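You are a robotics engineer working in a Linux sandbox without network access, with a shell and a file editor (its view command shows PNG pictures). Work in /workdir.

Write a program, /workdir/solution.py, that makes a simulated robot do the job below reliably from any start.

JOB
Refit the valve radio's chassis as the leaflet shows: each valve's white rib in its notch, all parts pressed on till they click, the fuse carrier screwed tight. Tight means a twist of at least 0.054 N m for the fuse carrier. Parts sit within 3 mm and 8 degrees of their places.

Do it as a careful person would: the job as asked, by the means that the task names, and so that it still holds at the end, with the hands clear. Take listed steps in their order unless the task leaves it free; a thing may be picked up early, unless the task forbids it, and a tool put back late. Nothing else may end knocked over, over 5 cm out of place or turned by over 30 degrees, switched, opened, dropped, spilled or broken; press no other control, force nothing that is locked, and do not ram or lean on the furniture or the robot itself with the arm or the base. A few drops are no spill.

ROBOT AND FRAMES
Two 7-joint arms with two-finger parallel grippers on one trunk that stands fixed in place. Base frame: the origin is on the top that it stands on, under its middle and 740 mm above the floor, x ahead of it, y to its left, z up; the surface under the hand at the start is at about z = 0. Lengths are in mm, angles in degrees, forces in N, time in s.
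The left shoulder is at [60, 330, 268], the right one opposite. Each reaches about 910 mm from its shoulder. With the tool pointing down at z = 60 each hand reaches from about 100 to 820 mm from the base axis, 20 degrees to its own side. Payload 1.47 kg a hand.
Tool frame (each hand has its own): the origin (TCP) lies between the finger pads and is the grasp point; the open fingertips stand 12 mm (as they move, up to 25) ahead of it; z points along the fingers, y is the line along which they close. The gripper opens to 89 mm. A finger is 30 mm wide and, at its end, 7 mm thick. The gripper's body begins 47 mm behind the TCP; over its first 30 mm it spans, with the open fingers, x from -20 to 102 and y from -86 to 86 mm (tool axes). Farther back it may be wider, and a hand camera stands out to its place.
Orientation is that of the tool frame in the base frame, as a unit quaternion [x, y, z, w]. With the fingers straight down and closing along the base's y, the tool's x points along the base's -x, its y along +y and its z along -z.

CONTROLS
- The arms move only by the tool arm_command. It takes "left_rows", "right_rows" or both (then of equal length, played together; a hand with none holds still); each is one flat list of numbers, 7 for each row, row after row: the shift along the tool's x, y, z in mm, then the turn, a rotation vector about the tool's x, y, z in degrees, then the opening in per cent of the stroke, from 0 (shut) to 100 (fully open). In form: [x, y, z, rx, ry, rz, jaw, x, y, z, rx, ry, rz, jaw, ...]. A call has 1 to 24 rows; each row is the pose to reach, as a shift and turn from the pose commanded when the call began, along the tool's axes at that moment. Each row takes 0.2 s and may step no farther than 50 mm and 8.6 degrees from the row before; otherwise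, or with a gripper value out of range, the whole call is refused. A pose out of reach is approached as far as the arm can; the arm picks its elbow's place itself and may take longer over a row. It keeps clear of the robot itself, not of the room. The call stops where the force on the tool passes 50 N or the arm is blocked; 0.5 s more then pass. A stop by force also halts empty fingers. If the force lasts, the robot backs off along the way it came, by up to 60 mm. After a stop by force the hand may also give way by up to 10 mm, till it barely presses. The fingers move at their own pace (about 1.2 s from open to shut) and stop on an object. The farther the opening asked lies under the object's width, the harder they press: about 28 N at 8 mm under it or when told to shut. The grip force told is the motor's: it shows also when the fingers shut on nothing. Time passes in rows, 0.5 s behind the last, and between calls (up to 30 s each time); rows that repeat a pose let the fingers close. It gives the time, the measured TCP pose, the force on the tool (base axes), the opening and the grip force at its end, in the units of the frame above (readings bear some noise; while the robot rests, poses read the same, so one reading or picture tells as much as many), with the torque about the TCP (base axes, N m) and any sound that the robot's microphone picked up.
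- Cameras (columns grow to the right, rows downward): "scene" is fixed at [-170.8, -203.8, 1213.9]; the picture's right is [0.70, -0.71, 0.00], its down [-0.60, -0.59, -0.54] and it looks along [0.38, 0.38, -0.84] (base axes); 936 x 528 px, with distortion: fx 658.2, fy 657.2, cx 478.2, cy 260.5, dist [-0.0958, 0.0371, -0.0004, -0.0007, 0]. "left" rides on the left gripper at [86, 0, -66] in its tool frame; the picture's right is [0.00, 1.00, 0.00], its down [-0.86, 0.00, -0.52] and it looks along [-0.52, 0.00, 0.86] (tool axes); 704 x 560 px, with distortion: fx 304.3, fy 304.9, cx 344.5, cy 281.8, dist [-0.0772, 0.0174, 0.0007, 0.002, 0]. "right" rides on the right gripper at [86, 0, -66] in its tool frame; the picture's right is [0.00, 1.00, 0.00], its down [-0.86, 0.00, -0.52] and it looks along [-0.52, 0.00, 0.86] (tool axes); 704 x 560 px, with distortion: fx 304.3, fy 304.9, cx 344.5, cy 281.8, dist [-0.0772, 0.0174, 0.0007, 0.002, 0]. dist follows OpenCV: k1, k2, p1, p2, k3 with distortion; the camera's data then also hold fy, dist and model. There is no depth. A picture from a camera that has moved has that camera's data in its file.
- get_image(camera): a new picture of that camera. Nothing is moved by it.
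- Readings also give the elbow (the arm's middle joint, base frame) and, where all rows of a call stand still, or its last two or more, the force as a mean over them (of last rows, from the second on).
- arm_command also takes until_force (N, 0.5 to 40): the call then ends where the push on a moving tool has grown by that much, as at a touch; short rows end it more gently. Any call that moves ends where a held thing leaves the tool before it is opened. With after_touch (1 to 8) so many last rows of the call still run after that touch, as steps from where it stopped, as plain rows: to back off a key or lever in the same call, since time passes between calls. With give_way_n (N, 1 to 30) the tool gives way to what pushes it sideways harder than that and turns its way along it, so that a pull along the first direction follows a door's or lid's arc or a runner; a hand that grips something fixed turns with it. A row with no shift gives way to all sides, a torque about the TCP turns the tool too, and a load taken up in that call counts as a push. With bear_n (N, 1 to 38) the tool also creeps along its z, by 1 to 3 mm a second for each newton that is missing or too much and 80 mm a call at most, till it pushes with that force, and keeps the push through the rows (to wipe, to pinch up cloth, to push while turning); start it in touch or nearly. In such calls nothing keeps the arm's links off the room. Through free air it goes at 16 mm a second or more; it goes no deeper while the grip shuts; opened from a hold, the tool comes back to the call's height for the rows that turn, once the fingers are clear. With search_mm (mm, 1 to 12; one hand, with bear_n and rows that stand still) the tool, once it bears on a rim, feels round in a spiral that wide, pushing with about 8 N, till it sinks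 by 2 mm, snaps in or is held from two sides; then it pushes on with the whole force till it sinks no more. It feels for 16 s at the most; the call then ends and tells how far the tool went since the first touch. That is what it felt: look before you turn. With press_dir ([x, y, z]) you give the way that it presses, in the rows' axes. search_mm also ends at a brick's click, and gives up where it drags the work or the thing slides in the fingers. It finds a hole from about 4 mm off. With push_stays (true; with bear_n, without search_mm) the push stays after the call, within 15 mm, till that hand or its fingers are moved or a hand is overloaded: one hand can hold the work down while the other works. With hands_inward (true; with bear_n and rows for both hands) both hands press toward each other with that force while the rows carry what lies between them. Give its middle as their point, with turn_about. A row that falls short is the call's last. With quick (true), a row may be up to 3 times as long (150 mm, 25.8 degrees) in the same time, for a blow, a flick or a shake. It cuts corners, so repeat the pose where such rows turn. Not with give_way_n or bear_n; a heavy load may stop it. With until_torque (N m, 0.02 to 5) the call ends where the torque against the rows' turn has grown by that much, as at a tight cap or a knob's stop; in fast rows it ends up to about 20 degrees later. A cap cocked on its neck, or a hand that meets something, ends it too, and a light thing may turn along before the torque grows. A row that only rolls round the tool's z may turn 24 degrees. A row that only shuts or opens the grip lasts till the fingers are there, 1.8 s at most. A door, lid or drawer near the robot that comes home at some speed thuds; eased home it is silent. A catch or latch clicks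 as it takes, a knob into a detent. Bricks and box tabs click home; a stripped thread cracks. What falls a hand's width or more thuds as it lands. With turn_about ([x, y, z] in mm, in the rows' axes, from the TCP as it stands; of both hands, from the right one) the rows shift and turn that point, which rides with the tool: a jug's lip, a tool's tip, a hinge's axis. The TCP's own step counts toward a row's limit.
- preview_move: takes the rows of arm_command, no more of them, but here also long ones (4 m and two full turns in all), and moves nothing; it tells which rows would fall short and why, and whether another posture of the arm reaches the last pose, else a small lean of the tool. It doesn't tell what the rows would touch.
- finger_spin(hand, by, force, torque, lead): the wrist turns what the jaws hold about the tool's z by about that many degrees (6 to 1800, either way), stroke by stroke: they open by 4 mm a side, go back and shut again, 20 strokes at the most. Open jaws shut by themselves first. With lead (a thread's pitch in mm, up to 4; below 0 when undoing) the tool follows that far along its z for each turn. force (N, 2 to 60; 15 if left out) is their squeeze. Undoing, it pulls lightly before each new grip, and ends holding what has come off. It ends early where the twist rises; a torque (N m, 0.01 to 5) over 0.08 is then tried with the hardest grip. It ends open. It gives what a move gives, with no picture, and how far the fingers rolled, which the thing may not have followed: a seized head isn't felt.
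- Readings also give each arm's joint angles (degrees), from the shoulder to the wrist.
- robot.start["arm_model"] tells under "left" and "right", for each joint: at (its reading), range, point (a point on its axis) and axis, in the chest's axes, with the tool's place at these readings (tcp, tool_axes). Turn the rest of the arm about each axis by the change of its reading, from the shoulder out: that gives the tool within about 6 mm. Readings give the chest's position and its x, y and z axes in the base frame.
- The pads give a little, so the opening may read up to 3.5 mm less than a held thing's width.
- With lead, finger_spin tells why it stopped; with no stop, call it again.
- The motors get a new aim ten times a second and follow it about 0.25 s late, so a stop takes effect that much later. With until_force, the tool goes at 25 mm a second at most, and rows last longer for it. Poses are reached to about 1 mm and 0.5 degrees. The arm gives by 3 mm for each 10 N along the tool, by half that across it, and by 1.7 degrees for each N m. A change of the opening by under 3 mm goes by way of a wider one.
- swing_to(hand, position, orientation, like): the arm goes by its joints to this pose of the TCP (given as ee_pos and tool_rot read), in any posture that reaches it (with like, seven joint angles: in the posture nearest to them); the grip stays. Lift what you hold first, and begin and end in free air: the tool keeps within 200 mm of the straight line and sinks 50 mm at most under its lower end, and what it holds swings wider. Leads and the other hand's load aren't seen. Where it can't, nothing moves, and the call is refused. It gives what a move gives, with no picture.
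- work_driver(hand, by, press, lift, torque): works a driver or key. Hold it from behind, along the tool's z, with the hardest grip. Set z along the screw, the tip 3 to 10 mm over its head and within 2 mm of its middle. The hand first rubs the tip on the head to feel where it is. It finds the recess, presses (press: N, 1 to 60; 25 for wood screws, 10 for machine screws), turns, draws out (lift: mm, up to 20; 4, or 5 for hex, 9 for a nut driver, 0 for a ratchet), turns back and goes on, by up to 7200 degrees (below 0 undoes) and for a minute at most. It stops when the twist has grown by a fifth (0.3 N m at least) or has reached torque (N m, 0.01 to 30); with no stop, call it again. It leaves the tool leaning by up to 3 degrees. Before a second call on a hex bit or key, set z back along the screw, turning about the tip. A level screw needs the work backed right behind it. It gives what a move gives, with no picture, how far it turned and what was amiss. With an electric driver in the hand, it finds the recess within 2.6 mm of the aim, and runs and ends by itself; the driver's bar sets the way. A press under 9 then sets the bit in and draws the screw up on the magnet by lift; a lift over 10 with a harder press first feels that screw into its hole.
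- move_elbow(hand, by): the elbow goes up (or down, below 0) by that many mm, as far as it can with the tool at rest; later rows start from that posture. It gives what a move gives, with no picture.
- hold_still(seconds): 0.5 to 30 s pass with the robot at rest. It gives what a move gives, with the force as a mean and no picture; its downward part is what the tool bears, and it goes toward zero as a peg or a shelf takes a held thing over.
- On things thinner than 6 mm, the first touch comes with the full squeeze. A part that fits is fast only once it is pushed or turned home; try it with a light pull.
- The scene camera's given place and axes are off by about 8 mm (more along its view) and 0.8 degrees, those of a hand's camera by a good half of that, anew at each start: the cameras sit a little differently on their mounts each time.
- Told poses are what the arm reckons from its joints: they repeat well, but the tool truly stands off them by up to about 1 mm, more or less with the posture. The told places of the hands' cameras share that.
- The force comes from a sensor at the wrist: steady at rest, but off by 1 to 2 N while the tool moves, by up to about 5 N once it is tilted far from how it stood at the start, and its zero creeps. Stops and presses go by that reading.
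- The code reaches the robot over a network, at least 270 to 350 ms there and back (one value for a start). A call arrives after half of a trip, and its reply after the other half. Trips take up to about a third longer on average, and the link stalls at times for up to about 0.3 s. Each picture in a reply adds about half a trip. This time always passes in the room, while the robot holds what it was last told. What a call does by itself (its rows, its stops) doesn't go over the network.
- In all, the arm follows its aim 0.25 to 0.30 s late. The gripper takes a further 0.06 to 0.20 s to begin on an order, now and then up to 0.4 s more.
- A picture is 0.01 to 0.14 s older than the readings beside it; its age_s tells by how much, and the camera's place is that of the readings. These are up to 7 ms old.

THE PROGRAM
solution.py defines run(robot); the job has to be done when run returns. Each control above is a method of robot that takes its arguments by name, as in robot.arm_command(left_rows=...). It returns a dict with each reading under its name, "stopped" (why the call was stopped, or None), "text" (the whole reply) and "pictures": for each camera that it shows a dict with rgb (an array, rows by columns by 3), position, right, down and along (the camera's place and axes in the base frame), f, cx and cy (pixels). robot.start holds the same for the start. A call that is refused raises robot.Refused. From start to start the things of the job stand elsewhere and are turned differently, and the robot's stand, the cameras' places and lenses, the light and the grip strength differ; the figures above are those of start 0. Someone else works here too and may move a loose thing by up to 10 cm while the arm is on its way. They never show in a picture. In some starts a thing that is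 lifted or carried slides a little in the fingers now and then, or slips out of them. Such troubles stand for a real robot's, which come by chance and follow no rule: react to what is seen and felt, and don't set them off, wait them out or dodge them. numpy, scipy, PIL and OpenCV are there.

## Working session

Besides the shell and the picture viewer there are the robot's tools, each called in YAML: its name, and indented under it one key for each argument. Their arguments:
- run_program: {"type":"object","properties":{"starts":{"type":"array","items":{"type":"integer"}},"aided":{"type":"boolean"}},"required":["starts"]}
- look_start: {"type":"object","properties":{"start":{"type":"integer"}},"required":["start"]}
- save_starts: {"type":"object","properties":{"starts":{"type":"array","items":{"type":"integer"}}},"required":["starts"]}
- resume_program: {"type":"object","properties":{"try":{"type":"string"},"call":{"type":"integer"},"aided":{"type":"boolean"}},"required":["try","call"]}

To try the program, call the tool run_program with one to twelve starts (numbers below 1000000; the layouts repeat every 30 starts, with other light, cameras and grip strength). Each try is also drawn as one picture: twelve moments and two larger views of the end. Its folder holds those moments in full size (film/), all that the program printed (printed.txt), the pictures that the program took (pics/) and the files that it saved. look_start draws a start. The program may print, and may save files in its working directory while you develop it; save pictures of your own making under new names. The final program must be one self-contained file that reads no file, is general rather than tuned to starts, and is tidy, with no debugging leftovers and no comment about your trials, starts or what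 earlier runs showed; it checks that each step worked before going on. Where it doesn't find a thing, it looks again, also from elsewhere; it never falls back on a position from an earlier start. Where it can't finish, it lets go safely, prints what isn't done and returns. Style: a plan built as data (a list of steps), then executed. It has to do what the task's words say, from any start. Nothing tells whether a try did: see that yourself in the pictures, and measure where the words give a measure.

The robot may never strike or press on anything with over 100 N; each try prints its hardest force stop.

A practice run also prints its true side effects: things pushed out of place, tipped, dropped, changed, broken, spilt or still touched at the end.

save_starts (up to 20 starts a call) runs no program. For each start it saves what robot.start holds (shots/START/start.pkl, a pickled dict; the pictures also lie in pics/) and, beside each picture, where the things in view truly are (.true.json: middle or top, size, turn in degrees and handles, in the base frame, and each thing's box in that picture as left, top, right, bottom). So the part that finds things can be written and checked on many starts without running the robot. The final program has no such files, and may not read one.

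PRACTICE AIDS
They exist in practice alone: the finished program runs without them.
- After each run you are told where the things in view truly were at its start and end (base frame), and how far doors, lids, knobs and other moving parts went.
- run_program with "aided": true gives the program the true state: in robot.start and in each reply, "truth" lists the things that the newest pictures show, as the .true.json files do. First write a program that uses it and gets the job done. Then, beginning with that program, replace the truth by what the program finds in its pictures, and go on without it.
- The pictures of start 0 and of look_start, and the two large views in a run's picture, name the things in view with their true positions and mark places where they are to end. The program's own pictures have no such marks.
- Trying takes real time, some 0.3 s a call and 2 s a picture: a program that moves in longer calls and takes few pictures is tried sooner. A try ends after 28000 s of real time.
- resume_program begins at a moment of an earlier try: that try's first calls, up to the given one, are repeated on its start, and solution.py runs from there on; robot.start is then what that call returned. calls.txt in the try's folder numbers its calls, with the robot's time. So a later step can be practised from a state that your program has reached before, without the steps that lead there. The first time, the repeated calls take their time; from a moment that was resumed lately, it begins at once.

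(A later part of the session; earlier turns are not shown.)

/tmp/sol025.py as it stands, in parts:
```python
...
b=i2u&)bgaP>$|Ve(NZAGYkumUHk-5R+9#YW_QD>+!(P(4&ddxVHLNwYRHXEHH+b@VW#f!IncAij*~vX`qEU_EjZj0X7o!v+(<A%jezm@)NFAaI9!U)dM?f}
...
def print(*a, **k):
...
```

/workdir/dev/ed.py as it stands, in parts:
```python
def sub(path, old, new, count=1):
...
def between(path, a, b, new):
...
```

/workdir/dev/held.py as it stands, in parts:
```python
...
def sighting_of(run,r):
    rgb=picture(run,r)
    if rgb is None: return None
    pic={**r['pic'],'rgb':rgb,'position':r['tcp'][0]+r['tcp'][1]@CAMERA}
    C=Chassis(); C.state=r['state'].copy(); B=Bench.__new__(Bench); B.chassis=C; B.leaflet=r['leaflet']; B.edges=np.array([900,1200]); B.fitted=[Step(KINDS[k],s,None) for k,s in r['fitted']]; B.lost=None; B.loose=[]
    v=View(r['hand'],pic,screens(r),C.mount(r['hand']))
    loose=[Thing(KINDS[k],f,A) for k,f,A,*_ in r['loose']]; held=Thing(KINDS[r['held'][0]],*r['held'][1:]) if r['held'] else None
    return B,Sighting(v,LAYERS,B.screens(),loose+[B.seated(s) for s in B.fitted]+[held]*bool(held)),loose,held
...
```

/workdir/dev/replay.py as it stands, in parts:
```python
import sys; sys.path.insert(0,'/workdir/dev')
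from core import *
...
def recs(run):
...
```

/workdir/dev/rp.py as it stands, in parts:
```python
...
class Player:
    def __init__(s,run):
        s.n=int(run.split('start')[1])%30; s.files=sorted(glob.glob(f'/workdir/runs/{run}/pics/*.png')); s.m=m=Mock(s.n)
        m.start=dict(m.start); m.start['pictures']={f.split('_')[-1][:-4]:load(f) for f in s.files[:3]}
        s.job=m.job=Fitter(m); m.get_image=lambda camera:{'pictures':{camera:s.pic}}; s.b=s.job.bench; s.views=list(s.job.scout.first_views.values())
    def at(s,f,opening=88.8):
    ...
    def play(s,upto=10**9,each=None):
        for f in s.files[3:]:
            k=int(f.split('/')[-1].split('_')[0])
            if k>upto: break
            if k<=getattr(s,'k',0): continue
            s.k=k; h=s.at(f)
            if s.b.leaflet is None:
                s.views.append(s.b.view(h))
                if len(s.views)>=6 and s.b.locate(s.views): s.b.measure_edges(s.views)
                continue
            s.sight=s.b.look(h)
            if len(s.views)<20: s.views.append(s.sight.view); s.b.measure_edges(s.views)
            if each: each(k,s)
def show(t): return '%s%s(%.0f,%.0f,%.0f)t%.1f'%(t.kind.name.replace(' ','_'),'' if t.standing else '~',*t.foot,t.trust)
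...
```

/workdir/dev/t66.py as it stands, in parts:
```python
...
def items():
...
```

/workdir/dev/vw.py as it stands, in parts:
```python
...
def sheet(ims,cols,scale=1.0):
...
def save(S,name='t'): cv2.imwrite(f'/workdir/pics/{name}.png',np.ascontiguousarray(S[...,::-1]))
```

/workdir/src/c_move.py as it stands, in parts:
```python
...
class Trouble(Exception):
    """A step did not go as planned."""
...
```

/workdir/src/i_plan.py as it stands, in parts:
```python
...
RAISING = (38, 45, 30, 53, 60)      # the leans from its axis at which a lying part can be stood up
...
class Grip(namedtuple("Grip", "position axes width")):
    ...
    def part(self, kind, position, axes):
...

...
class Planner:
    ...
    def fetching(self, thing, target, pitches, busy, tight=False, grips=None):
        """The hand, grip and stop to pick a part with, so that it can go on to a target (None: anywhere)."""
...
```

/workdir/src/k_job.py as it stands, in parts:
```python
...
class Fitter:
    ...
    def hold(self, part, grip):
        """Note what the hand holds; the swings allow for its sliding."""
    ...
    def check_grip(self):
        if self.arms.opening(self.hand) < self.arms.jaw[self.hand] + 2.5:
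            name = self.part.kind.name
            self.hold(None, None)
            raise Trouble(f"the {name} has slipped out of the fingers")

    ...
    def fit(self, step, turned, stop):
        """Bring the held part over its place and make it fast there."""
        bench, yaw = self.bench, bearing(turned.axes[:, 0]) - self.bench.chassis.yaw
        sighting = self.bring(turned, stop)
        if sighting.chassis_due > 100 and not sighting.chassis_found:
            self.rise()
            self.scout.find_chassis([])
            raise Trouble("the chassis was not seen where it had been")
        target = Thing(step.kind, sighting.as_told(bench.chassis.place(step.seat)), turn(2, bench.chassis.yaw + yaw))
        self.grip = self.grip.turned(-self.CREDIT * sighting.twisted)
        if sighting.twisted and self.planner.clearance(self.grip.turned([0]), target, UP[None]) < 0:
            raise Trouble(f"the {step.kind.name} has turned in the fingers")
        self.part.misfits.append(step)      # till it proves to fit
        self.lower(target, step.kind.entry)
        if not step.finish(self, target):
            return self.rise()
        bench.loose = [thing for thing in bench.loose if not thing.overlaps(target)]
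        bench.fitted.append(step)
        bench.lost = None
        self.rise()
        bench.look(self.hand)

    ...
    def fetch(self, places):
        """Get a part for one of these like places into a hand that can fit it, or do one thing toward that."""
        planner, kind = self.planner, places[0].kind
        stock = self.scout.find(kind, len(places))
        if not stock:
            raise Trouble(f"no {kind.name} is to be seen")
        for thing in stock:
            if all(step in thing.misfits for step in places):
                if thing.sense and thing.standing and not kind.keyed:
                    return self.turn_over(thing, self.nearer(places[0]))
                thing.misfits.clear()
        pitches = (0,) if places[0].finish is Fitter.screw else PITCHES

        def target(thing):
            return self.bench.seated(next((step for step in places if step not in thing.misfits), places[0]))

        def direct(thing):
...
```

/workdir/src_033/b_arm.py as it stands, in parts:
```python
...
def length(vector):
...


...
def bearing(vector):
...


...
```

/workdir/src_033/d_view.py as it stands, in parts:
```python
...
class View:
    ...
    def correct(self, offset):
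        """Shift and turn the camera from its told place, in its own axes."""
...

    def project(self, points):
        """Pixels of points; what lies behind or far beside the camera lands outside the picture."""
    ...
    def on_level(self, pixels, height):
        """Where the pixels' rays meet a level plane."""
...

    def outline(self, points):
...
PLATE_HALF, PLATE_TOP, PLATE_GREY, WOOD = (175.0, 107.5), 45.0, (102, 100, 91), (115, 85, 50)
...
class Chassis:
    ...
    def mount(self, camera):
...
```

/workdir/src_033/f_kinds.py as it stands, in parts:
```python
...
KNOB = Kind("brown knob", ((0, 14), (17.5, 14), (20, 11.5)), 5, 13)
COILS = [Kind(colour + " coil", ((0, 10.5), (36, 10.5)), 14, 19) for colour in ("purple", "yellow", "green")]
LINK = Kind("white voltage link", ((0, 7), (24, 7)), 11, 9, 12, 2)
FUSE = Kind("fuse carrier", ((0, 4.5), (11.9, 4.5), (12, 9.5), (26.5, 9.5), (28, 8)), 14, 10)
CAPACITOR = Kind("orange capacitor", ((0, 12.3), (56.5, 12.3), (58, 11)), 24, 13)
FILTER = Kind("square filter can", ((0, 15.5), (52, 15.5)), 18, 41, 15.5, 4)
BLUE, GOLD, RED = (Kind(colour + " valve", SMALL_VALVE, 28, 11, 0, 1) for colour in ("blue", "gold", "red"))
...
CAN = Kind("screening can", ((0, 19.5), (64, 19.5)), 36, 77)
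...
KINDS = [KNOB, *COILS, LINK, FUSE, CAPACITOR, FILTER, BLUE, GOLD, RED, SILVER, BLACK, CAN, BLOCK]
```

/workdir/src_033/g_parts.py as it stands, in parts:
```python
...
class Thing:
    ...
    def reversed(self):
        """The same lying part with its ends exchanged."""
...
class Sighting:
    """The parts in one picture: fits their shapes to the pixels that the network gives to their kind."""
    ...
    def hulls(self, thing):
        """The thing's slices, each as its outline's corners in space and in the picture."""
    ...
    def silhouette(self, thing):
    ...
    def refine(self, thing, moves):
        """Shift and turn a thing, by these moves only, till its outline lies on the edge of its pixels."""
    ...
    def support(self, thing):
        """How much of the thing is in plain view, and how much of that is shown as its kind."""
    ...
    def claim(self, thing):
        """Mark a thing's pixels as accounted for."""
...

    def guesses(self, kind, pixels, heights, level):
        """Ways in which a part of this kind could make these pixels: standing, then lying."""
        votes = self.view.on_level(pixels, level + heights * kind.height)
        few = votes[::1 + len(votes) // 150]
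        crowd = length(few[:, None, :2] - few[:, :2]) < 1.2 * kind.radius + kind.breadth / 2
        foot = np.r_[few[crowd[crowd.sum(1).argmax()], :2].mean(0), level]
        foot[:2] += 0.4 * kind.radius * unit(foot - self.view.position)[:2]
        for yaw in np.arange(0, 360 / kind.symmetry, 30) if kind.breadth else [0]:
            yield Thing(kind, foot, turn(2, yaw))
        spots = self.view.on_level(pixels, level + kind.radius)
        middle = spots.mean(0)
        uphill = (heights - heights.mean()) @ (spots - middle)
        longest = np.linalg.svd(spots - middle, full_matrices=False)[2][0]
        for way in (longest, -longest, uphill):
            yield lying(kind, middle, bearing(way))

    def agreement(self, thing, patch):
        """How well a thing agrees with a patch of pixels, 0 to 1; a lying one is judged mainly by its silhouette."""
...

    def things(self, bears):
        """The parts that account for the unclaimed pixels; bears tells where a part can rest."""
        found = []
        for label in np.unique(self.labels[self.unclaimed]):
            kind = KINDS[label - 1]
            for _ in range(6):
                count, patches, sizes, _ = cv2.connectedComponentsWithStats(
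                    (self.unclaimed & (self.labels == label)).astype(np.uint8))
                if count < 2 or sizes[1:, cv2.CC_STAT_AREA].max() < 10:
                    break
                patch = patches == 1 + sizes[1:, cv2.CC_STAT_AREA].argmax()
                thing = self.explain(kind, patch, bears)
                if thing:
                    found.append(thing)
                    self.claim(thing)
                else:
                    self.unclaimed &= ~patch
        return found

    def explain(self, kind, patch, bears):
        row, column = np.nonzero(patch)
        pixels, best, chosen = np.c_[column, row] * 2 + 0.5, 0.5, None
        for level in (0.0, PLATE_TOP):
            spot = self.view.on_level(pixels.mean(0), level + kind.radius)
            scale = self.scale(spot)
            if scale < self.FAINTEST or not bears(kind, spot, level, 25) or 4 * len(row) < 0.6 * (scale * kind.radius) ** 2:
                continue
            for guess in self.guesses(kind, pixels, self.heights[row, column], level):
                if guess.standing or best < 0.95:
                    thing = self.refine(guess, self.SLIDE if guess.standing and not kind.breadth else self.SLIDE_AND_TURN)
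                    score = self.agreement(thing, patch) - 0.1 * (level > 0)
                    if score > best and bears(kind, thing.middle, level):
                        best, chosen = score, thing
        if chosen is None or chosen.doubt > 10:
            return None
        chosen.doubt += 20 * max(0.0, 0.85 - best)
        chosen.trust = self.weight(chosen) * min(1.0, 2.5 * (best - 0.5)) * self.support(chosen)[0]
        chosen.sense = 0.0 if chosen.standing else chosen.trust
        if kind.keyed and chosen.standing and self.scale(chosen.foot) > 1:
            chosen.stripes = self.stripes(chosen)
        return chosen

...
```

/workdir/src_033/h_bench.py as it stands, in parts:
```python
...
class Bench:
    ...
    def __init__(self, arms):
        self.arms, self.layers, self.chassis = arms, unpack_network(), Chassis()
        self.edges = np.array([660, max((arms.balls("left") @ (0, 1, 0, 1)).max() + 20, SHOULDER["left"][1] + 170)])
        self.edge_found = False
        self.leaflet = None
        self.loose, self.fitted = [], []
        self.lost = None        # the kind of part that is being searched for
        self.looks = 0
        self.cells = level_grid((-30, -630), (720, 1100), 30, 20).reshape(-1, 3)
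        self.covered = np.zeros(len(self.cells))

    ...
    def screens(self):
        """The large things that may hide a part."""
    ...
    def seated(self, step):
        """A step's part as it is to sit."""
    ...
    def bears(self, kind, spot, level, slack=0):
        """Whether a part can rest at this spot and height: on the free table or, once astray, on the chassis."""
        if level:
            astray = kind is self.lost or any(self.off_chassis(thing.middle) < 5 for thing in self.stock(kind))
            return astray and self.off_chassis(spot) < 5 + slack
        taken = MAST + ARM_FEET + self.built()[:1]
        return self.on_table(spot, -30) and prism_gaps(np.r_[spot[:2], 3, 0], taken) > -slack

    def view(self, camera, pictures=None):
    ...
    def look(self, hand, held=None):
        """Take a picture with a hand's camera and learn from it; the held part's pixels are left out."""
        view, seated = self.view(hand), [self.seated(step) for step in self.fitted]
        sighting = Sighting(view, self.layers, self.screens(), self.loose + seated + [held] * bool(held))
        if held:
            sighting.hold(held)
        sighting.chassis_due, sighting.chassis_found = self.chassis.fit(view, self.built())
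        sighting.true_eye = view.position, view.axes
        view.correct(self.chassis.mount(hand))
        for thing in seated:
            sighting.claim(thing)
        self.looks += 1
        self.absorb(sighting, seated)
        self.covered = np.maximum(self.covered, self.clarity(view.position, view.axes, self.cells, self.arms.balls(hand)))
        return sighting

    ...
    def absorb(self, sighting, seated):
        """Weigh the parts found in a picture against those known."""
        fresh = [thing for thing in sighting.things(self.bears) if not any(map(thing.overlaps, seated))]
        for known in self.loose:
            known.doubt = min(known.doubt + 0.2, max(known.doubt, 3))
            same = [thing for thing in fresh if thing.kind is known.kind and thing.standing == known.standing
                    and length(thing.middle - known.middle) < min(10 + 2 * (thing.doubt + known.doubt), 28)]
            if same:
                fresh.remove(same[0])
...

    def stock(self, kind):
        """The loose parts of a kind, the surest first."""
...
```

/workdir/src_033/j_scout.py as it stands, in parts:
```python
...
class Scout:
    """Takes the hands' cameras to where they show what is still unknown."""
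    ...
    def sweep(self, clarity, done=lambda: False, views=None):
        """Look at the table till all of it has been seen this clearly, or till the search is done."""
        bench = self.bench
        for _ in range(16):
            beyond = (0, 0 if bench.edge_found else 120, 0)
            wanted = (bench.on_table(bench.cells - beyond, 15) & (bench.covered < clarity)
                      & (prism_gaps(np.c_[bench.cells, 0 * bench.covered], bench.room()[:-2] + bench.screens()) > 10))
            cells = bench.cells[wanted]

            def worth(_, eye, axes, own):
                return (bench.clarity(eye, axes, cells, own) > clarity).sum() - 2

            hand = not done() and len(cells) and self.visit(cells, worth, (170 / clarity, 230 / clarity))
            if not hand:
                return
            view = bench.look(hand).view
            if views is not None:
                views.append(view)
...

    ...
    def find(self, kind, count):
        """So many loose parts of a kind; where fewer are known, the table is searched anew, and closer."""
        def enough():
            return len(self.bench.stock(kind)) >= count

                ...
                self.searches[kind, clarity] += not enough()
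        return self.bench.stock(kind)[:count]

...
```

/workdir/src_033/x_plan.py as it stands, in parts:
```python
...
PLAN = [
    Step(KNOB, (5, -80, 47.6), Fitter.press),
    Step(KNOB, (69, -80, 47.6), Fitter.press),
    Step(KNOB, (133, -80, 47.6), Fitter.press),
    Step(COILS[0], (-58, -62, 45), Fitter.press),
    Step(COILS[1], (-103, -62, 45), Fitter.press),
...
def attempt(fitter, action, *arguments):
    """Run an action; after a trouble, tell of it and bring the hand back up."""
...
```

```bash
cd /workdir; cp -r src src_034; python3 - <<'E'
import sys; sys.path.insert(0,'/workdir/dev')
from ed import *
g='src/g_parts.py'
sub(g,'''    def guesses(self, kind''','''    def relabel(self, mask, kind):
        """Give to one kind all that shows of any part within a mask."""
        mask, label = mask & (self.labels > 0), KINDS.index(kind) + 1
        self.labels, self.chances = np.where(mask, label, self.labels), self.chances.copy()
        self.chances[mask, label] = 1 - self.chances[mask, 0]

    def seek(self, kind, bears):
        """Give to a kind the blots that have its shape rather than that of their own: upturned, a part looks strange."""
        count, blots, sizes, _ = cv2.connectedComponentsWithStats(self.unclaimed.astype(np.uint8))
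        for blot in (blots == index for index in range(1, count) if sizes[index, cv2.CC_STAT_AREA] > 100):
            rival, snug = KINDS[np.bincount(self.labels[blot]).argmax() - 1], {}
            for each in {kind, rival}:
                trial = copy.copy(self)
                trial.relabel(blot, each)
                thing = trial.explain(each, blot, bears, True)
                snug[each] = self.snugness(thing, blot) if thing else 0.0
            if snug[kind] > max(0.8, snug[rival] + 0.06 * (rival is not kind)) - 1e-9:
                self.relabel(blot, kind)

    def guesses(self, kind''')
sub(g,'''    def things(self, bears):
''','''    def snugness(self, thing, patch):
        """How closely a thing's silhouette matches a patch of pixels, 0 to 1."""
        mask = self.silhouette(thing) > 0
        return (mask & patch).sum() / (patch.sum() + (mask & (self.labels == 0)).sum())

    def things(self, bears, upset):
''')
sub(g,'''self.explain(kind, patch, bears)
''','''self.explain(kind, patch, bears, kind is upset)
''')
between(g,'''    def explain(self, kind, patch, bears):''','''        chosen.doubt += 20''','''    def explain(self, kind, patch, bears, upset):
        """The part that makes a patch, or None; of an upset kind, standing counts for little against a snug outline."""
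        row, column = np.nonzero(patch)
        pixels, fits = np.c_[column, row] * 2 + 0.5, {True: (0.5, None), False: (0.5, None)}
        for level in (0.0, PLATE_TOP):
            spot = self.view.on_level(pixels.mean(0), level + kind.radius)
            scale = self.scale(spot)
            if scale < self.FAINTEST or not bears(kind, spot, level, 25) or 4 * len(row) < 0.6 * (scale * kind.radius) ** 2:
                continue
            for guess in self.guesses(kind, pixels, self.heights[row, column], level):
                if guess.standing or upset or fits[True][0] < 0.95:
                    thing = self.refine(guess, self.SLIDE if guess.standing and not kind.breadth else self.SLIDE_AND_TURN)
                    score = self.agreement(thing, patch) - 0.1 * (level > 0)
                    if score > fits[guess.standing][0] and bears(kind, thing.middle, level):
                        fits[guess.standing] = score, thing
        best, chosen = max(fits.values(), key=lambda fit: fit[0])
        if upset and chosen and chosen.standing and fits[False][1]:
            if self.snugness(fits[False][1], patch) > self.snugness(chosen, patch) + 0.06:
                best, chosen = fits[False]
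        if chosen is None or chosen.doubt > 10:
            return None
''')
h='src/h_bench.py'
sub(h,'''        self.lost = None        # the kind of part that is being searched for
''','''        self.upset = None       # the kind whose turn it is, if one of its parts has been missed or has lain
        self.missing = False    # whether it is being searched for
''')
sub(h,'kind is self.lost or','kind is self.upset or')
sub(h,'''        self.looks += 1
''','''        for thing in self.stock(self.upset):
            if thing.sense and thing.trust > 1.5:
                sighting.relabel(cv2.dilate(sighting.silhouette(thing), np.ones((3, 3))) > 0, thing.kind)
        if self.missing:
            sighting.seek(self.upset, self.bears)
        self.looks += 1
''')
sub(h,'sighting.things(self.bears)','sighting.things(self.bears, self.upset)')
k='src/k_job.py'
sub(k,'''        bench.lost = None
''','')
E
grep -n "explain" -A32 src/g_parts.py | sed -n 8,48p; cat src/a_head.py; grep -n "def project" -A14 src/d_view.py; cat dev/ed.py
```

```text
272-        votes = self.view.on_level(pixels, level + heights * kind.height)
273-        few = votes[::1 + len(votes) // 150]
274-        crowd = length(few[:, None, :2] - few[:, :2]) < 1.2 * kind.radius + kind.breadth / 2
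275-        foot = np.r_[few[crowd[crowd.sum(1).argmax()], :2].mean(0), level]
276-        foot[:2] += 0.4 * kind.radius * unit(foot - self.view.position)[:2]
277-        for yaw in np.arange(0, 360 / kind.symmetry, 30) if kind.breadth else [0]:
278-            yield Thing(kind, foot, turn(2, yaw))
279-        spots = self.view.on_level(pixels, level + kind.radius)
280-        middle = spots.mean(0)
281-        uphill = (heights - heights.mean()) @ (spots - middle)
282-        longest = np.linalg.svd(spots - middle, full_matrices=False)[2][0]
283-        for way in (longest, -longest, uphill):
284-            yield lying(kind, middle, bearing(way))
285-
286-    def agreement(self, thing, patch):
287-        """How well a thing agrees with a patch of pixels, 0 to 1; a lying one is judged mainly by its silhouette."""
288-        mask = self.silhouette(thing) > 0
289-        row, column = np.nonzero(mask & patch)
290-        if len(row) < 4:
291-            return 0.0
292-        rays = self.view.rays(np.c_[column, row][::1 + len(row) // 100] * 2 + 0.5)
293-        heights = self.heights[row, column][::1 + len(row) // 100] * thing.kind.height
294-        spines = thing.foot + heights[:, None] * thing.axes[:, 2] - self.view.position
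295-        level = (length(np.cross(spines, rays)) < math.hypot(thing.kind.radius, thing.kind.breadth) + 8).mean()
296-        (plain, shown), covered = self.support(thing), len(row) / patch.sum()
297-        if thing.standing:
--
318:                thing = self.explain(kind, patch, bears, kind is upset)
319-                if thing:
320-                    found.append(thing)
321-                    self.claim(thing)
322-                else:
323-                    self.unclaimed &= ~patch
324-        return found
325-
326:    def explain(self, kind, patch, bears, upset):
327-        """The part that makes a patch, or None; of an upset kind, standing counts for little against a snug outline."""
328-        row, column = np.nonzero(patch)
329-        pixels, fits = np.c_[column, row] * 2 + 0.5, {True: (0.5, None), False: (0.5, None)}
330-        for level in (0.0, PLATE_TOP):
331-            spot = self.view.on_level(pixels.mean(0), level + kind.radius)
"""Refit the valve radio's chassis as the leaflet shows.

The job is the list PLAN. The hand cameras find the chassis and the loose parts; each part is then
picked up, brought over its place, pressed home and checked. Lengths are mm, angles degrees.
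"""
import base64
import heapq
import itertools
import math
import re
import zlib
from collections import Counter, deque, namedtuple
from dataclasses import dataclass, field, replace

import cv2
import numpy as np
from scipy.optimize import least_squares
from scipy.spatial.transform import Rotation

22:    def project(self, points):
23-        """Pixels of points; what lies behind or far beside the camera lands outside the picture."""
24-        local = (points - self.position) @ self.axes
25-        depth = np.maximum(local[..., 2], np.hypot(local[..., 0], local[..., 1]) / 2.2 + 1e-3)
26-        x, y = local[..., 0] / depth, local[..., 1] / depth
27-        k1, k2, p1, p2 = self.lens[:4]
28-        r2 = x * x + y * y
29-        radial = 1 + r2 * (k1 + k2 * r2)
30-        return self.centre + self.focal * np.stack([x * radial + 2 * p1 * x * y + p2 * (r2 + 2 * x * x),
31-                                                    y * radial + 2 * p2 * x * y + p1 * (r2 + 2 * y * y)], -1)
32-
33-    def rays(self, pixels):
34-        flat = ((np.asarray(pixels, float) - self.centre) / self.focal).reshape(-1, 1, 2)
35-        flat = cv2.undistortPointsIter(flat, np.eye(3), self.lens, None, None, (cv2.TERM_CRITERIA_COUNT, 20, 0))
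36-        return unit(np.c_[flat[:, 0], np.ones(len(flat))] @ self.axes.T).reshape(np.shape(pixels)[:-1] + (3,))
def sub(path, old, new, count=1):
    path='/workdir/'+path; s=open(path).read()
    assert s.count(old)>=1, (path, old[:60])
    open(path,'w').write(s.replace(old,new,count))
def between(path, a, b, new):
    path='/workdir/'+path; s=open(path).read(); i=s.index(a); j=s.index(b,i) if b else len(s)
    open(path,'w').write(s[:i]+new+s[j:])
```

```bash
cd /workdir; python3 - <<'E'
import sys; sys.path.insert(0,'/workdir/dev')
from ed import *
g='src/g_parts.py'; h='src/h_bench.py'; k='src/k_job.py'; s='src/j_scout.py'
sub('src/a_head.py','import heapq\n','import copy\nimport heapq\n')
sub(g,'''        return (mask & patch).sum() / (patch.sum() + (mask & (self.labels == 0)).sum())''','''        ground = (self.labels == 0) & (self.view.robot_depth[::2, ::2] > length(thing.middle - self.view.position))
        return (mask & patch).sum() / (patch.sum() + (mask & ground).sum())''')
sub(g,'''            if snug[kind] > max(0.8, snug[rival] + 0.06 * (rival is not kind)) - 1e-9:''','''            if rival is kind or snug[kind] > max(0.8, snug[rival] + 0.06):''')
sub(g,'''            for each in {kind, rival}:''','''            for each in (kind, rival) if rival is not kind else ():''')
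sub(h,'''        self.upset = None       # the kind whose turn it is, if one of its parts has been missed or has lain
        self.missing = False    # whether it is being searched for
''','''        self.upset = None       # the kind whose turn it is, if one of its parts has fallen or is hard to find
''')
sub(h,'''            if thing.sense and thing.trust > 1.5:''','''            if thing.trust > 1.5:''')
sub(h,'''        if self.missing:
''','''        if self.upset and not held:
''')
between(s,'''        def enough():''','''        return self.bench.stock(kind)[:count]''','''        bench = self.bench

        def enough():
            return len(bench.stock(kind)) >= count

        if bench.upset is not kind:
            bench.upset = kind if any(thing.sense for thing in bench.stock(kind)[:count]) else None
        for clarity in (0.58, 0.8, 1.0):
            if not enough() and self.searches[kind, clarity] < 3:
                bench.covered[:] = 0
                self.sweep(clarity, done=enough)
                if not enough():
                    self.searches[kind, clarity] += 1
                    bench.upset = kind
''')
sub(s,'return self.bench.stock(kind)[:count]','return bench.stock(kind)[:count]')
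sub(k,'''            name = self.part.kind.name
            self.hold(None, None)
            raise Trouble(f"the {name} has slipped''','''            self.bench.upset = self.part.kind
            self.hold(None, None)
            raise Trouble(f"the {self.bench.upset.name} has slipped''')
sub(k,'if thing.sense and thing.standing and not kind.keyed:','if kind is self.bench.upset and thing.standing and not kind.keyed:')
E
grep -n "robot_depth" src/d_view.py; cd dev; cat > t95.py <<'E'
# seek: true positives on 301, and false positives on ordinary looks
from held import *
import rp
if sys.argv[1]=='301':
    P=rp.Player('032_start301'); P.play(60); b=P.b; F=rp.FILTER
    def each(k,s): print(k,s.hand[0],s.P.round(),' '.join(rp.show(t) for t in b.loose if length((t.middle-(250,-170,0))[:2])<130))
    each(0,P); P.k=int(sys.argv[2]); b.fitted=list(rp.PLAN[:10]); b.loose=[t for t in b.loose if t.kind is not F and t.kind in (rp.CAN,rp.BLUE,rp.GOLD,rp.RED,rp.SILVER,rp.BLACK)]; b.upset=F
    P.play(int(sys.argv[3]),each)
else:
    from collections import Counter
    C=Counter(); n=0; t0=time.time()
    for run in ['027_start%d'%s for s in (271,276,287,290,298,272)]:
        for r in recs(run)[2:70:6]:
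            if r['held']: continue
            o=sighting_of(run,r)
            if o is None: continue
            B,S,loose,held=o; n+=1
            for t in [B.seated(s) for s in B.fitted]: S.claim(t)
            for kind in (FILTER,COILS[0],FUSE,LINK,CAN,CAPACITOR,KNOB,RED):
                T=copy.copy(S); B.upset=kind; T.seek(kind,B.bears); ch=(T.labels!=S.labels)
                c,bl,sz,_=cv2.connectedComponentsWithStats(ch.astype('u1'))
                for i in range(1,c):
                    if sz[i,4]>80: C[kind.name,KINDS[np.bincount(S.labels[bl==i]).argmax()-1].name]+=1
        print(run,n,'%.0fs'%(time.time()-t0),flush=True)
    for k,v in sorted(C.items()): print(k,v)
E
sed -i 's/B.lost=None/B.upset=None/' held.py; grep -n "" ../runs/032_start301/calls.txt | wc -l; ls ../runs/032_start301/pics/*.png | xargs -n1 basename | tr '\n' ' ' | sed 's/.png//g' | cut -c600-; (OMP_NUM_THREADS=1 python3 t95.py fp > m0.txt 2>&1 &) ; OMP_NUM_THREADS=1 python3 t82.py | cut -c1-900
```

```text
16:        self.robot_depth = self.cover(screens)
63:        return inside & (self.robot_depth[row, column] > length(points - self.position)), pixels
856
t 303_left 306_left 308_left 314_left 321_left 324_left 326_left 337_left 339_left 341_left 343_left 347_left 355_left 361_left 365_right 374_left 379_right 381_right 394_left 396_left 398_left 401_left 405_left 409_left 411_left 415_left 422_right 430_right 438_left 441_left 447_left 452_left 455_left 463_right 469_left 472_left 474_left 477_left 479_left 481_left 484_left 488_left 493_right 495_right 497_right 508_left 513_left 515_left 517_left 521_left 527_left 531_left 533_left 535_left 538_left 540_left 542_left 548_left 553_left 559_right 561_right 565_left 568_left 570_left 574_right 579_left 583_left 585_left 588_left 593_left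 599_left 602_left 606_right 609_right 611_right 617_left 619_left 621_left 623_left 626_left 632_right 636_right 638_right 640_right 642_right 645_right 647_right 650_right 662_left 675_left 681_left 685_left 692_right 700_left 711_left 713_left 717_right 721_right 725_right 727_right 732_left 734_left 737_left 746_left 748_left 753_right 755_right 757_right 763_left 766_left 768_left 777_left 788_left 791_left 794_left 801_right 808_left 812_left 814_left 819_right 824_left 826_left 832_left 838_right 844_left 846_left 848_left 850_left 853_left 855_left 860_left 864_right 867_right 876_left 884_right 887_right 892_right 900_left 911_left 913_left 915_left 919_right 
58 [(324, 284), (326, 215), (339, 335), (343, 395), (361, 529), (381, 367), (398, 336), (409, 245), (422, 371), (430, 565), (469, 365), (477, 316), (484, 489), (488, 258), (515, 423), (517, 226), (531, 350), (533, 490), (535, 825), (538, 404), (548, 522), (553, 340), (565, 533), (570, 349), (574, 518), (579, 813), (583, 209), (599, 288), (606, 477), (611, 320), (623, 348), (636, 363), (638, 217), (647, 232), (685, 424), (725, 378), (734, 358), (746, 466), (748, 454), (753, 413), (755, 424), (757, 437), (763, 804), (777, 259), (788, 382), (801, 421), (808, 276), (814, 382), (826, 290), (838, 510), (846, 529), (848, 240), (850, 240), (864, 361), (887, 279), (892, 321), (915, 493), (919, 372)]
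```

```bash
cd /workdir/dev; OMP_NUM_THREADS=1 python3 t95.py 301 336 520 2>&1 | tail -40; sleep 5; cat m0.txt
```

```text
341 l [465. 436. 305.] screening_can(214,-184,0)t0.9
343 l [ 432. -237.  244.] screening_can(214,-184,0)t0.9
347 l [ 68.  42. 235.] screening_can(214,-184,0)t0.9
355 l [102. 565. 292.] screening_can(214,-184,0)t0.9
361 l [361. 191. 296.] screening_can(214,-184,0)t0.9
365 r [ 195. -505.  277.] screening_can(214,-184,0)t0.5 square_filter_can(252,-170,0)t0.4
374 l [409. 447. 279.] screening_can(214,-184,0)t0.5 square_filter_can(252,-170,0)t0.4
379 r [ 620. -442.  252.] screening_can(214,-184,0)t0.5 square_filter_can(252,-170,0)t0.4
381 r [  91. -112.  237.] screening_can(214,-184,0)t0.6 square_filter_can(252,-170,0)t0.4
394 l [592. 555. 219.] screening_can(214,-184,0)t0.6 square_filter_can(252,-170,0)t0.4
396 l [215. 154. 172.] screening_can(214,-184,0)t0.6 square_filter_can(252,-170,0)t0.4
398 l [ 453. -220.  154.] screening_can(214,-184,0)t0.6 square_filter_can(252,-170,0)t0.4
401 l [426. 510. 197.] screening_can(214,-184,0)t0.6 square_filter_can(252,-170,0)t0.4
405 l [233. 532. 215.] screening_can(214,-184,0)t0.6 square_filter_can(252,-170,0)t0.4
409 l [213. -82. 160.] screening_can(214,-184,0)t0.6 square_filter_can(252,-170,0)t0.4
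411 l [247. 295. 211.] screening_can(214,-184,0)t0.6 square_filter_can(252,-170,0)t0.4
415 l [ 312. -324.  162.] screening_can(214,-184,0)t0.6 square_filter_can(252,-170,0)t0.4
422 r [  66. -150.  214.] screening_can(214,-184,0)t0.6 square_filter_can(252,-170,0)t0.4
430 r [ 624. -407.  188.] screening_can(214,-184,0)t0.6 square_filter_can(252,-170,0)t0.4
438 l [592. 490. 182.] screening_can(214,-184,0)t0.6 square_filter_can(252,-170,0)t0.4
441 l [ 84. 119. 187.] screening_can(214,-184,0)t0.6 square_filter_can(252,-170,0)t0.4
447 l [ 86. 495. 201.] screening_can(214,-184,0)t0.6 square_filter_can(252,-170,0)t0.4
452 l [291. 514. 178.] screening_can(214,-184,0)t0.6 square_filter_can(252,-170,0)t0.4
455 l [515. 121. 206.] screening_can(214,-184,0)t0.6 square_filter_can(252,-170,0)t0.4
463 r [  96. -508.  163.] screening_can(214,-184,0)t0.6 square_filter_can(252,-170,0)t0.4
469 l [ 477. -140.  201.] screening_can(214,-184,0)t0.6 square_filter_can(252,-170,0)t0.4
472 l [469. 412. 148.] screening_can(214,-184,0)t0.6 square_filter_can(252,-170,0)t0.4
474 l [391. 451. 153.] screening_can(214,-184,0)t0.6 square_filter_can(252,-170,0)t0.4
477 l [ 414. -221.  169.] screening_can(214,-184,0)t0.6 square_filter_can(252,-170,0)t0.4
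479 l [314. 144. 183.] screening_can(214,-184,0)t0.6 square_filter_can(252,-170,0)t0.4
481 l [115. 537. 158.] screening_can(214,-184,0)t0.6 square_filter_can(252,-170,0)t0.4
484 l [186. 187. 156.] screening_can(214,-184,0)t0.6 square_filter_can(252,-170,0)t0.4
488 l [234. -84. 147.] screening_can(214,-184,0)t0.6 square_filter_can(252,-170,0)t0.4
493 r [ 215. -375.  143.] square_filter_can(252,-170,0)t0.4 square_filter_can~(202,-180,15)t0.2
495 r [497. -98. 142.] square_filter_can(252,-170,0)t0.4 square_filter_can~(202,-180,15)t0.2
497 r [ 551. -445.  148.] square_filter_can(252,-170,0)t0.4 square_filter_can~(202,-180,15)t0.2
508 l [576. 506. 149.] square_filter_can(252,-170,0)t0.4 square_filter_can~(202,-180,15)t0.2
513 l [ 550. -215.  156.] square_filter_can(252,-170,0)t0.4 square_filter_can~(202,-180,15)t0.2
515 l [146. 128. 158.] square_filter_can(252,-170,0)t0.4
517 l [ 236. -122.  156.] square_filter_can(252,-170,0)t0.4
027_start271 9 56s
```

```bash
cd /workdir/dev; cat > t96.py <<'E'
from rp import *
P=Player('032_start301'); P.play(60); b=P.b; print(b.chassis.state.round(2)); X=np.array([252,-170,26.]); b.upset=None; ims=[]
for k in (324,326,339,398,409,415,477,488,517,583,599,638,647,777,808,848):
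    f=[f for f in P.files if f.split('/')[-1].startswith('%03d_'%k)][0]; h=P.at(f); v=b.view(h); S=Sighting(v,b.layers,b.screens(),b.loose); v.correct(b.chassis.mount(h))
    n,bl=cv2.connectedComponents(S.unclaimed.astype('u1')); x,y=(v.project(X)//2).astype(int); blot=bl==bl[y,x] if bl[y,x] else None; o=v.rgb.copy(); txt=''
    if blot is not None:
        rival=KINDS[np.bincount(S.labels[blot]).argmax()-1]
        for e,c in ((FILTER,(0,255,0)),(rival,(255,0,0))):
            T=copy.copy(S); T.relabel(blot,e); t=T.explain(e,blot,b.bears,True); txt+=' %s %s'%(e.name[:6],t and '%s%.2f'%('S' if t.standing else 'L',S.snugness(t,blot)))
            if t:
                for _,px in S.hulls(t): cv2.polylines(o,[px.round().astype('i4')],True,c)
        cv2.drawContours(o,cv2.findContours(cv2.resize(blot.astype('u1'),tuple(v.size),interpolation=0),0,1)[0],-1,(255,255,0))
    r=int(304*75/length(X-v.position)); x,y=v.project(X).astype(int); o=cv2.resize(np.pad(o,((r,r),(r,r),(0,0)))[y:y+2*r,x:x+2*r],(330,330),interpolation=cv2.INTER_CUBIC); cv2.putText(o,str(k)+h[0]+txt,(3,14),0,.5,(255,255,0)); ims.append(o)
save(sheet(ims,4))
E
OMP_NUM_THREADS=1 python3 t96.py; cat m0.txt
```

```text
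[ -3.44  13.93 -41.27  -0.21  -0.18  -0.18   6.77   0.53   4.52  -0.11   0.05  -0.06 339.67  99.25   0.01 270.04]
027_start271 9 56s
027_start276 18 105s
```

```bash
cd /workdir/dev; python3 - <<'E'
from ed import *
sub('dev/rp.py',"s.views=list(s.job.scout.first_views.values())","s.views=[s.job.scout.first_views['scene']]")
sub('dev/rp.py',"len(s.views)>=6","len(s.views)>=4")
sub('dev/t96.py',"P.play(60);","print(P.job.scout.sights); P.play(60);")
E
OMP_NUM_THREADS=1 python3 t96.py; cat m0.txt
```

```text
{'left': array([[ 0.  , -0.86, -0.52],
       [ 1.  ,  0.  , -0.  ],
       [ 0.  , -0.52,  0.86]]), 'right': array([[ 0.  , -0.86, -0.52],
       [ 1.  ,  0.  ,  0.  ],
       [-0.  , -0.52,  0.86]])}
[  3.46   0.52   4.25   0.    -0.15  -0.14   6.79   0.39   4.68  -0.11   0.01   0.08 340.76  99.71  -0.04 269.86]
027_start271 9 56s
027_start276 18 105s
027_start287 25 149s
```

View /workdir/pics/t.png

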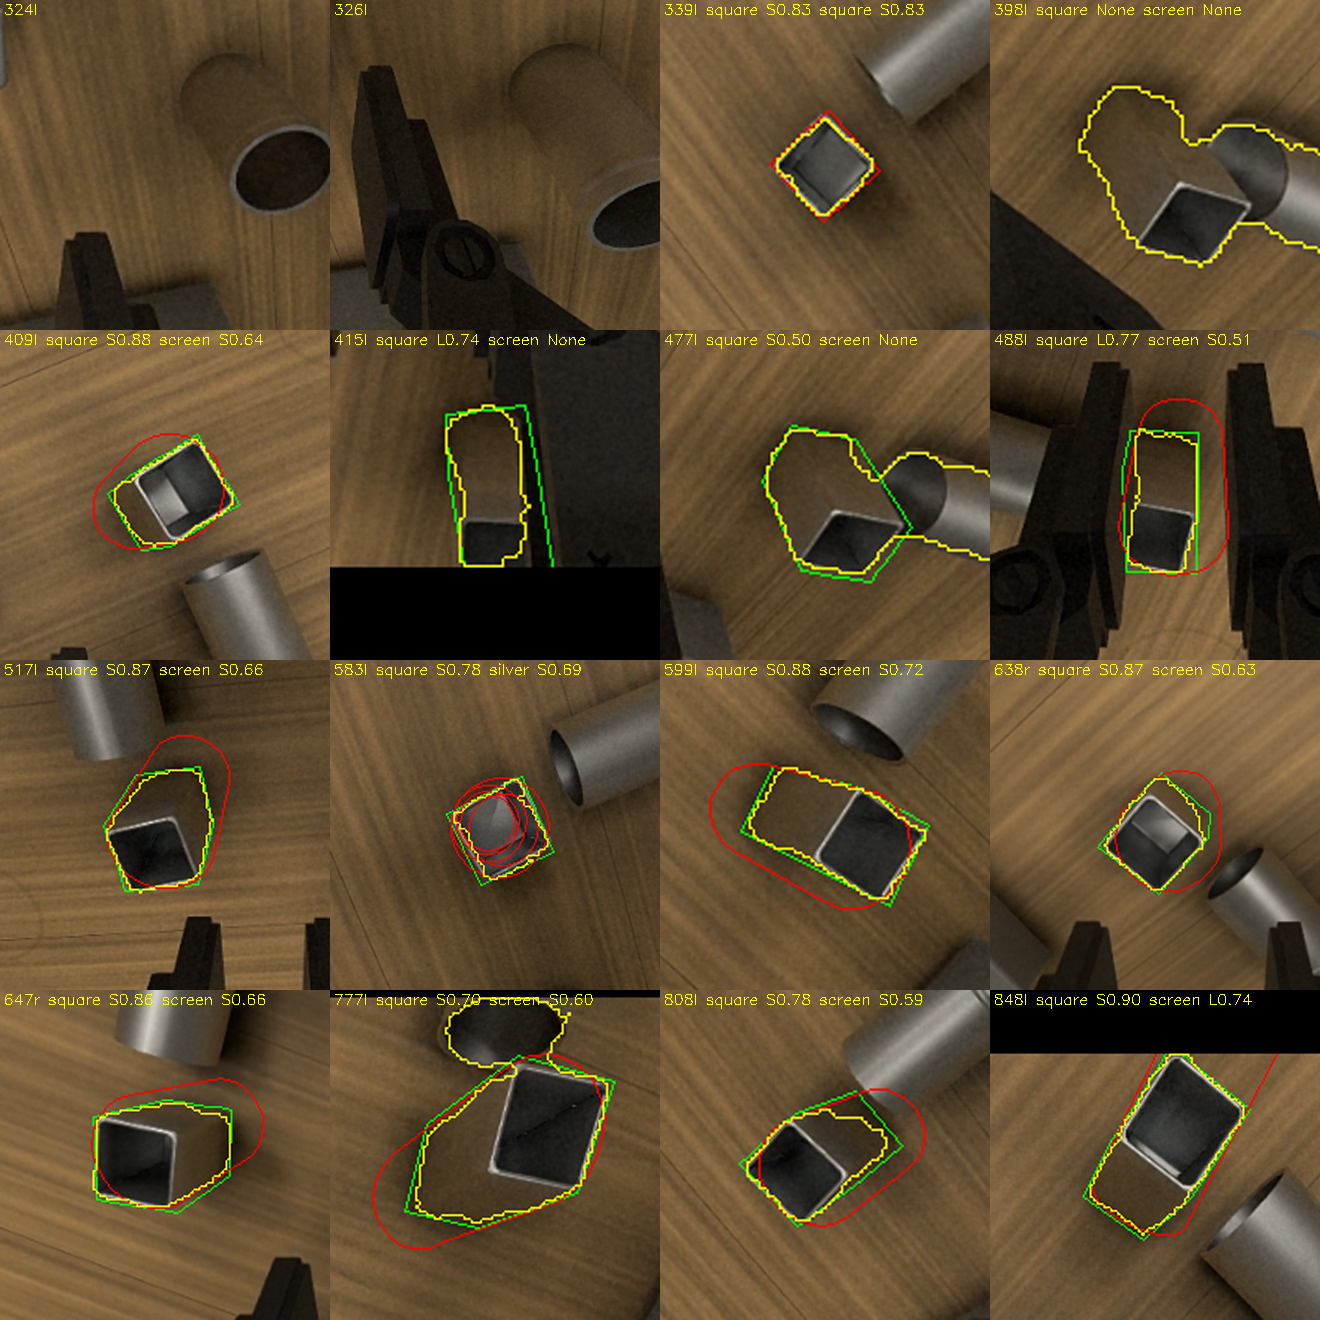

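```bash
cd /workdir/dev; OMP_NUM_THREADS=1 python3 t95.py 301 336 520 2>&1 | awk 'NR%4==0' | cut -c1-200; while pgrep -f "t95.py fp" >/dev/null; do sleep 3; done; cat m0.txt
```

```text
341 l [465. 436. 305.] screening_can(214,-183,0)t0.7 square_filter_can(251,-170,0)t0.8
361 l [361. 191. 296.] screening_can(214,-183,0)t0.3 square_filter_can(251,-170,0)t0.6 square_filter_can(173,-186,0)t0.4
381 r [  91. -112.  237.] square_filter_can(252,-170,0)t1.0 square_filter_can(173,-186,0)t0.3 screening_can(218,-189,0)t0.1
401 l [426. 510. 197.] square_filter_can(252,-170,0)t1.0 square_filter_can(173,-186,0)t0.3 screening_can(218,-189,0)t0.1
415 l [ 312. -324.  162.] square_filter_can(252,-170,0)t2.4
441 l [ 84. 119. 187.] square_filter_can(252,-170,0)t2.0 screening_can~(211,-183,19)t0.8
463 r [  96. -508.  163.] square_filter_can(252,-170,0)t2.0 screening_can~(211,-183,19)t0.8
477 l [ 414. -221.  169.] square_filter_can(251,-170,0)t2.8 screening_can~(216,-180,20)t0.9
488 l [234. -84. 147.] square_filter_can(251,-170,0)t2.0 screening_can~(216,-180,20)t0.1
508 l [576. 506. 149.] square_filter_can(251,-170,0)t2.0 square_filter_can~(203,-180,15)t0.7
027_start271 9 56s
027_start276 18 105s
027_start287 25 149s
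027_start290 36 210s
027_start298 44 256s
027_start272 52 290s
('brown knob', 'white voltage link') 1
('fuse carrier', 'green coil') 2
('orange capacitor', 'brown knob') 1
('orange capacitor', 'gold valve') 2
('orange capacitor', 'purple coil') 1
('orange capacitor', 'red valve') 1
('orange capacitor', 'square filter can') 1
('purple coil', 'gold valve') 3
('purple coil', 'orange capacitor') 2
('purple coil', 'screening can') 1
('purple coil', 'yellow coil') 1
('red valve', 'gold valve') 2
('red valve', 'purple coil') 1
('red valve', 'screening can') 1
('screening can', 'brown knob') 3
('screening can', 'gold valve') 1
('screening can', 'orange capacitor') 3
('screening can', 'silver valve') 1
('screening can', 'square filter can') 2
('square filter can', 'brown knob') 1
('square filter can', 'orange capacitor') 2
('square filter can', 'screening can') 5
('white voltage link', 'black valve') 1
('white voltage link', 'fuse carrier') 1
('white voltage link', 'gold valve') 1
('white voltage link', 'green coil') 1
('white voltage link', 'square filter can') 1
```

```bash
cd /workdir; python3 - <<'E'
import sys; sys.path.insert(0,'/workdir/dev')
from ed import *
g='src/g_parts.py'
between(g,'''    def seek(self''','''    def guesses(self''','''    def seek(self, kind, bears):
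        """Give to a kind the blots that have its shape rather than that of their own: upturned, a part looks strange."""
        def match(each, blot, whole):
            trial = copy.copy(self)
            trial.relabel(blot, each)
            thing = trial.explain(each, blot, bears, True)
            return self.snugness(thing, blot) if thing and trial.support(thing)[0] > whole else 0.0

        count, blots, sizes, _ = cv2.connectedComponentsWithStats(self.unclaimed.astype(np.uint8))
        for blot in (blots == index for index in range(1, count) if sizes[index, cv2.CC_STAT_AREA] > 100):
            rival = KINDS[np.bincount(self.labels[blot]).argmax() - 1]
            if rival is not kind and (snug := match(kind, blot, 0.85)) > 0.8 and snug > match(rival, blot, 0) + 0.08:
                self.relabel(blot, kind)

''')
E
cat > dev/x_lay2.py <<'E'
_find = Scout.find; DROPPED = []
def find(self, kind, count):
    if kind in DROPPED: DROPPED.remove(kind); self.bench.upset = kind
    return _find(self, kind, count)
Scout.find = find
_execute2 = execute
def execute(F):
    b = F.bench; rng = np.random.default_rng(int(abs(b.chassis.state[12]) * 1000))
    kinds = [COILS[rng.integers(3)], FILTER]; PLAN[:] = [s for s in PLAN if s.kind in kinds]
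    for kind in kinds:
        for thing in [t for t in b.stock(kind) if t.standing and t.trust > 0.5][:2]:
            way = F.planner.fetching(thing, None, RAISING, F.scout.busy, grips=laying_grips)
            if not way or not attempt(F, F.pick, thing, *way): continue
            F.grip = F.grip.reversed(kind); thing.sense = np.inf
            if not attempt(F, F.set_down, F.hand):
                if F.part: F.grip = F.grip.reversed(kind); thing.sense = 0; attempt(F, F.set_down, F.hand)
                break
            laid = [t for t in b.loose if t.sense == np.inf and t.kind is kind]
            print('LAID', kind.name, [(t.middle, bearing(-t.axes[:, 2]).round()) for t in laid])
            b.loose = [t for t in b.loose if t not in laid]; DROPPED.append(kind)
            break
    _execute2(F)
E
dev/build.sh dev dev/x_lay2.py; (cd dev; OMP_NUM_THREADS=1 python3 t95.py 301 336 520 2>&1 | awk 'NR%8==0' | cut -c1-200;  sed -i 's/b.lost/b.upset/' mock1.py; OMP_NUM_THREADS=1 python3 mock1.py 9)
```

```text
179267 solution.py
361 l [361. 191. 296.] screening_can(214,-183,0)t0.3 square_filter_can(251,-170,0)t0.6
401 l [426. 510. 197.] square_filter_can(252,-170,0)t1.0 screening_can~(150,-188,19)t0.0
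441 l [ 84. 119. 187.] square_filter_can(252,-170,0)t2.0 screening_can~(211,-183,19)t0.8
477 l [ 414. -221.  169.] square_filter_can(249,-168,0)t3.0 screening_can~(151,-185,19)t1.9
508 l [576. 506. 149.] square_filter_can(249,-168,0)t2.1 screening_can~(151,-185,19)t1.2
9 20 cpu 10 sim 653 swings 72 l l l l l l l l l15 r r r l[-0] l[-0] l[-0] l15[-0] l[-0] r15 r15 r
```

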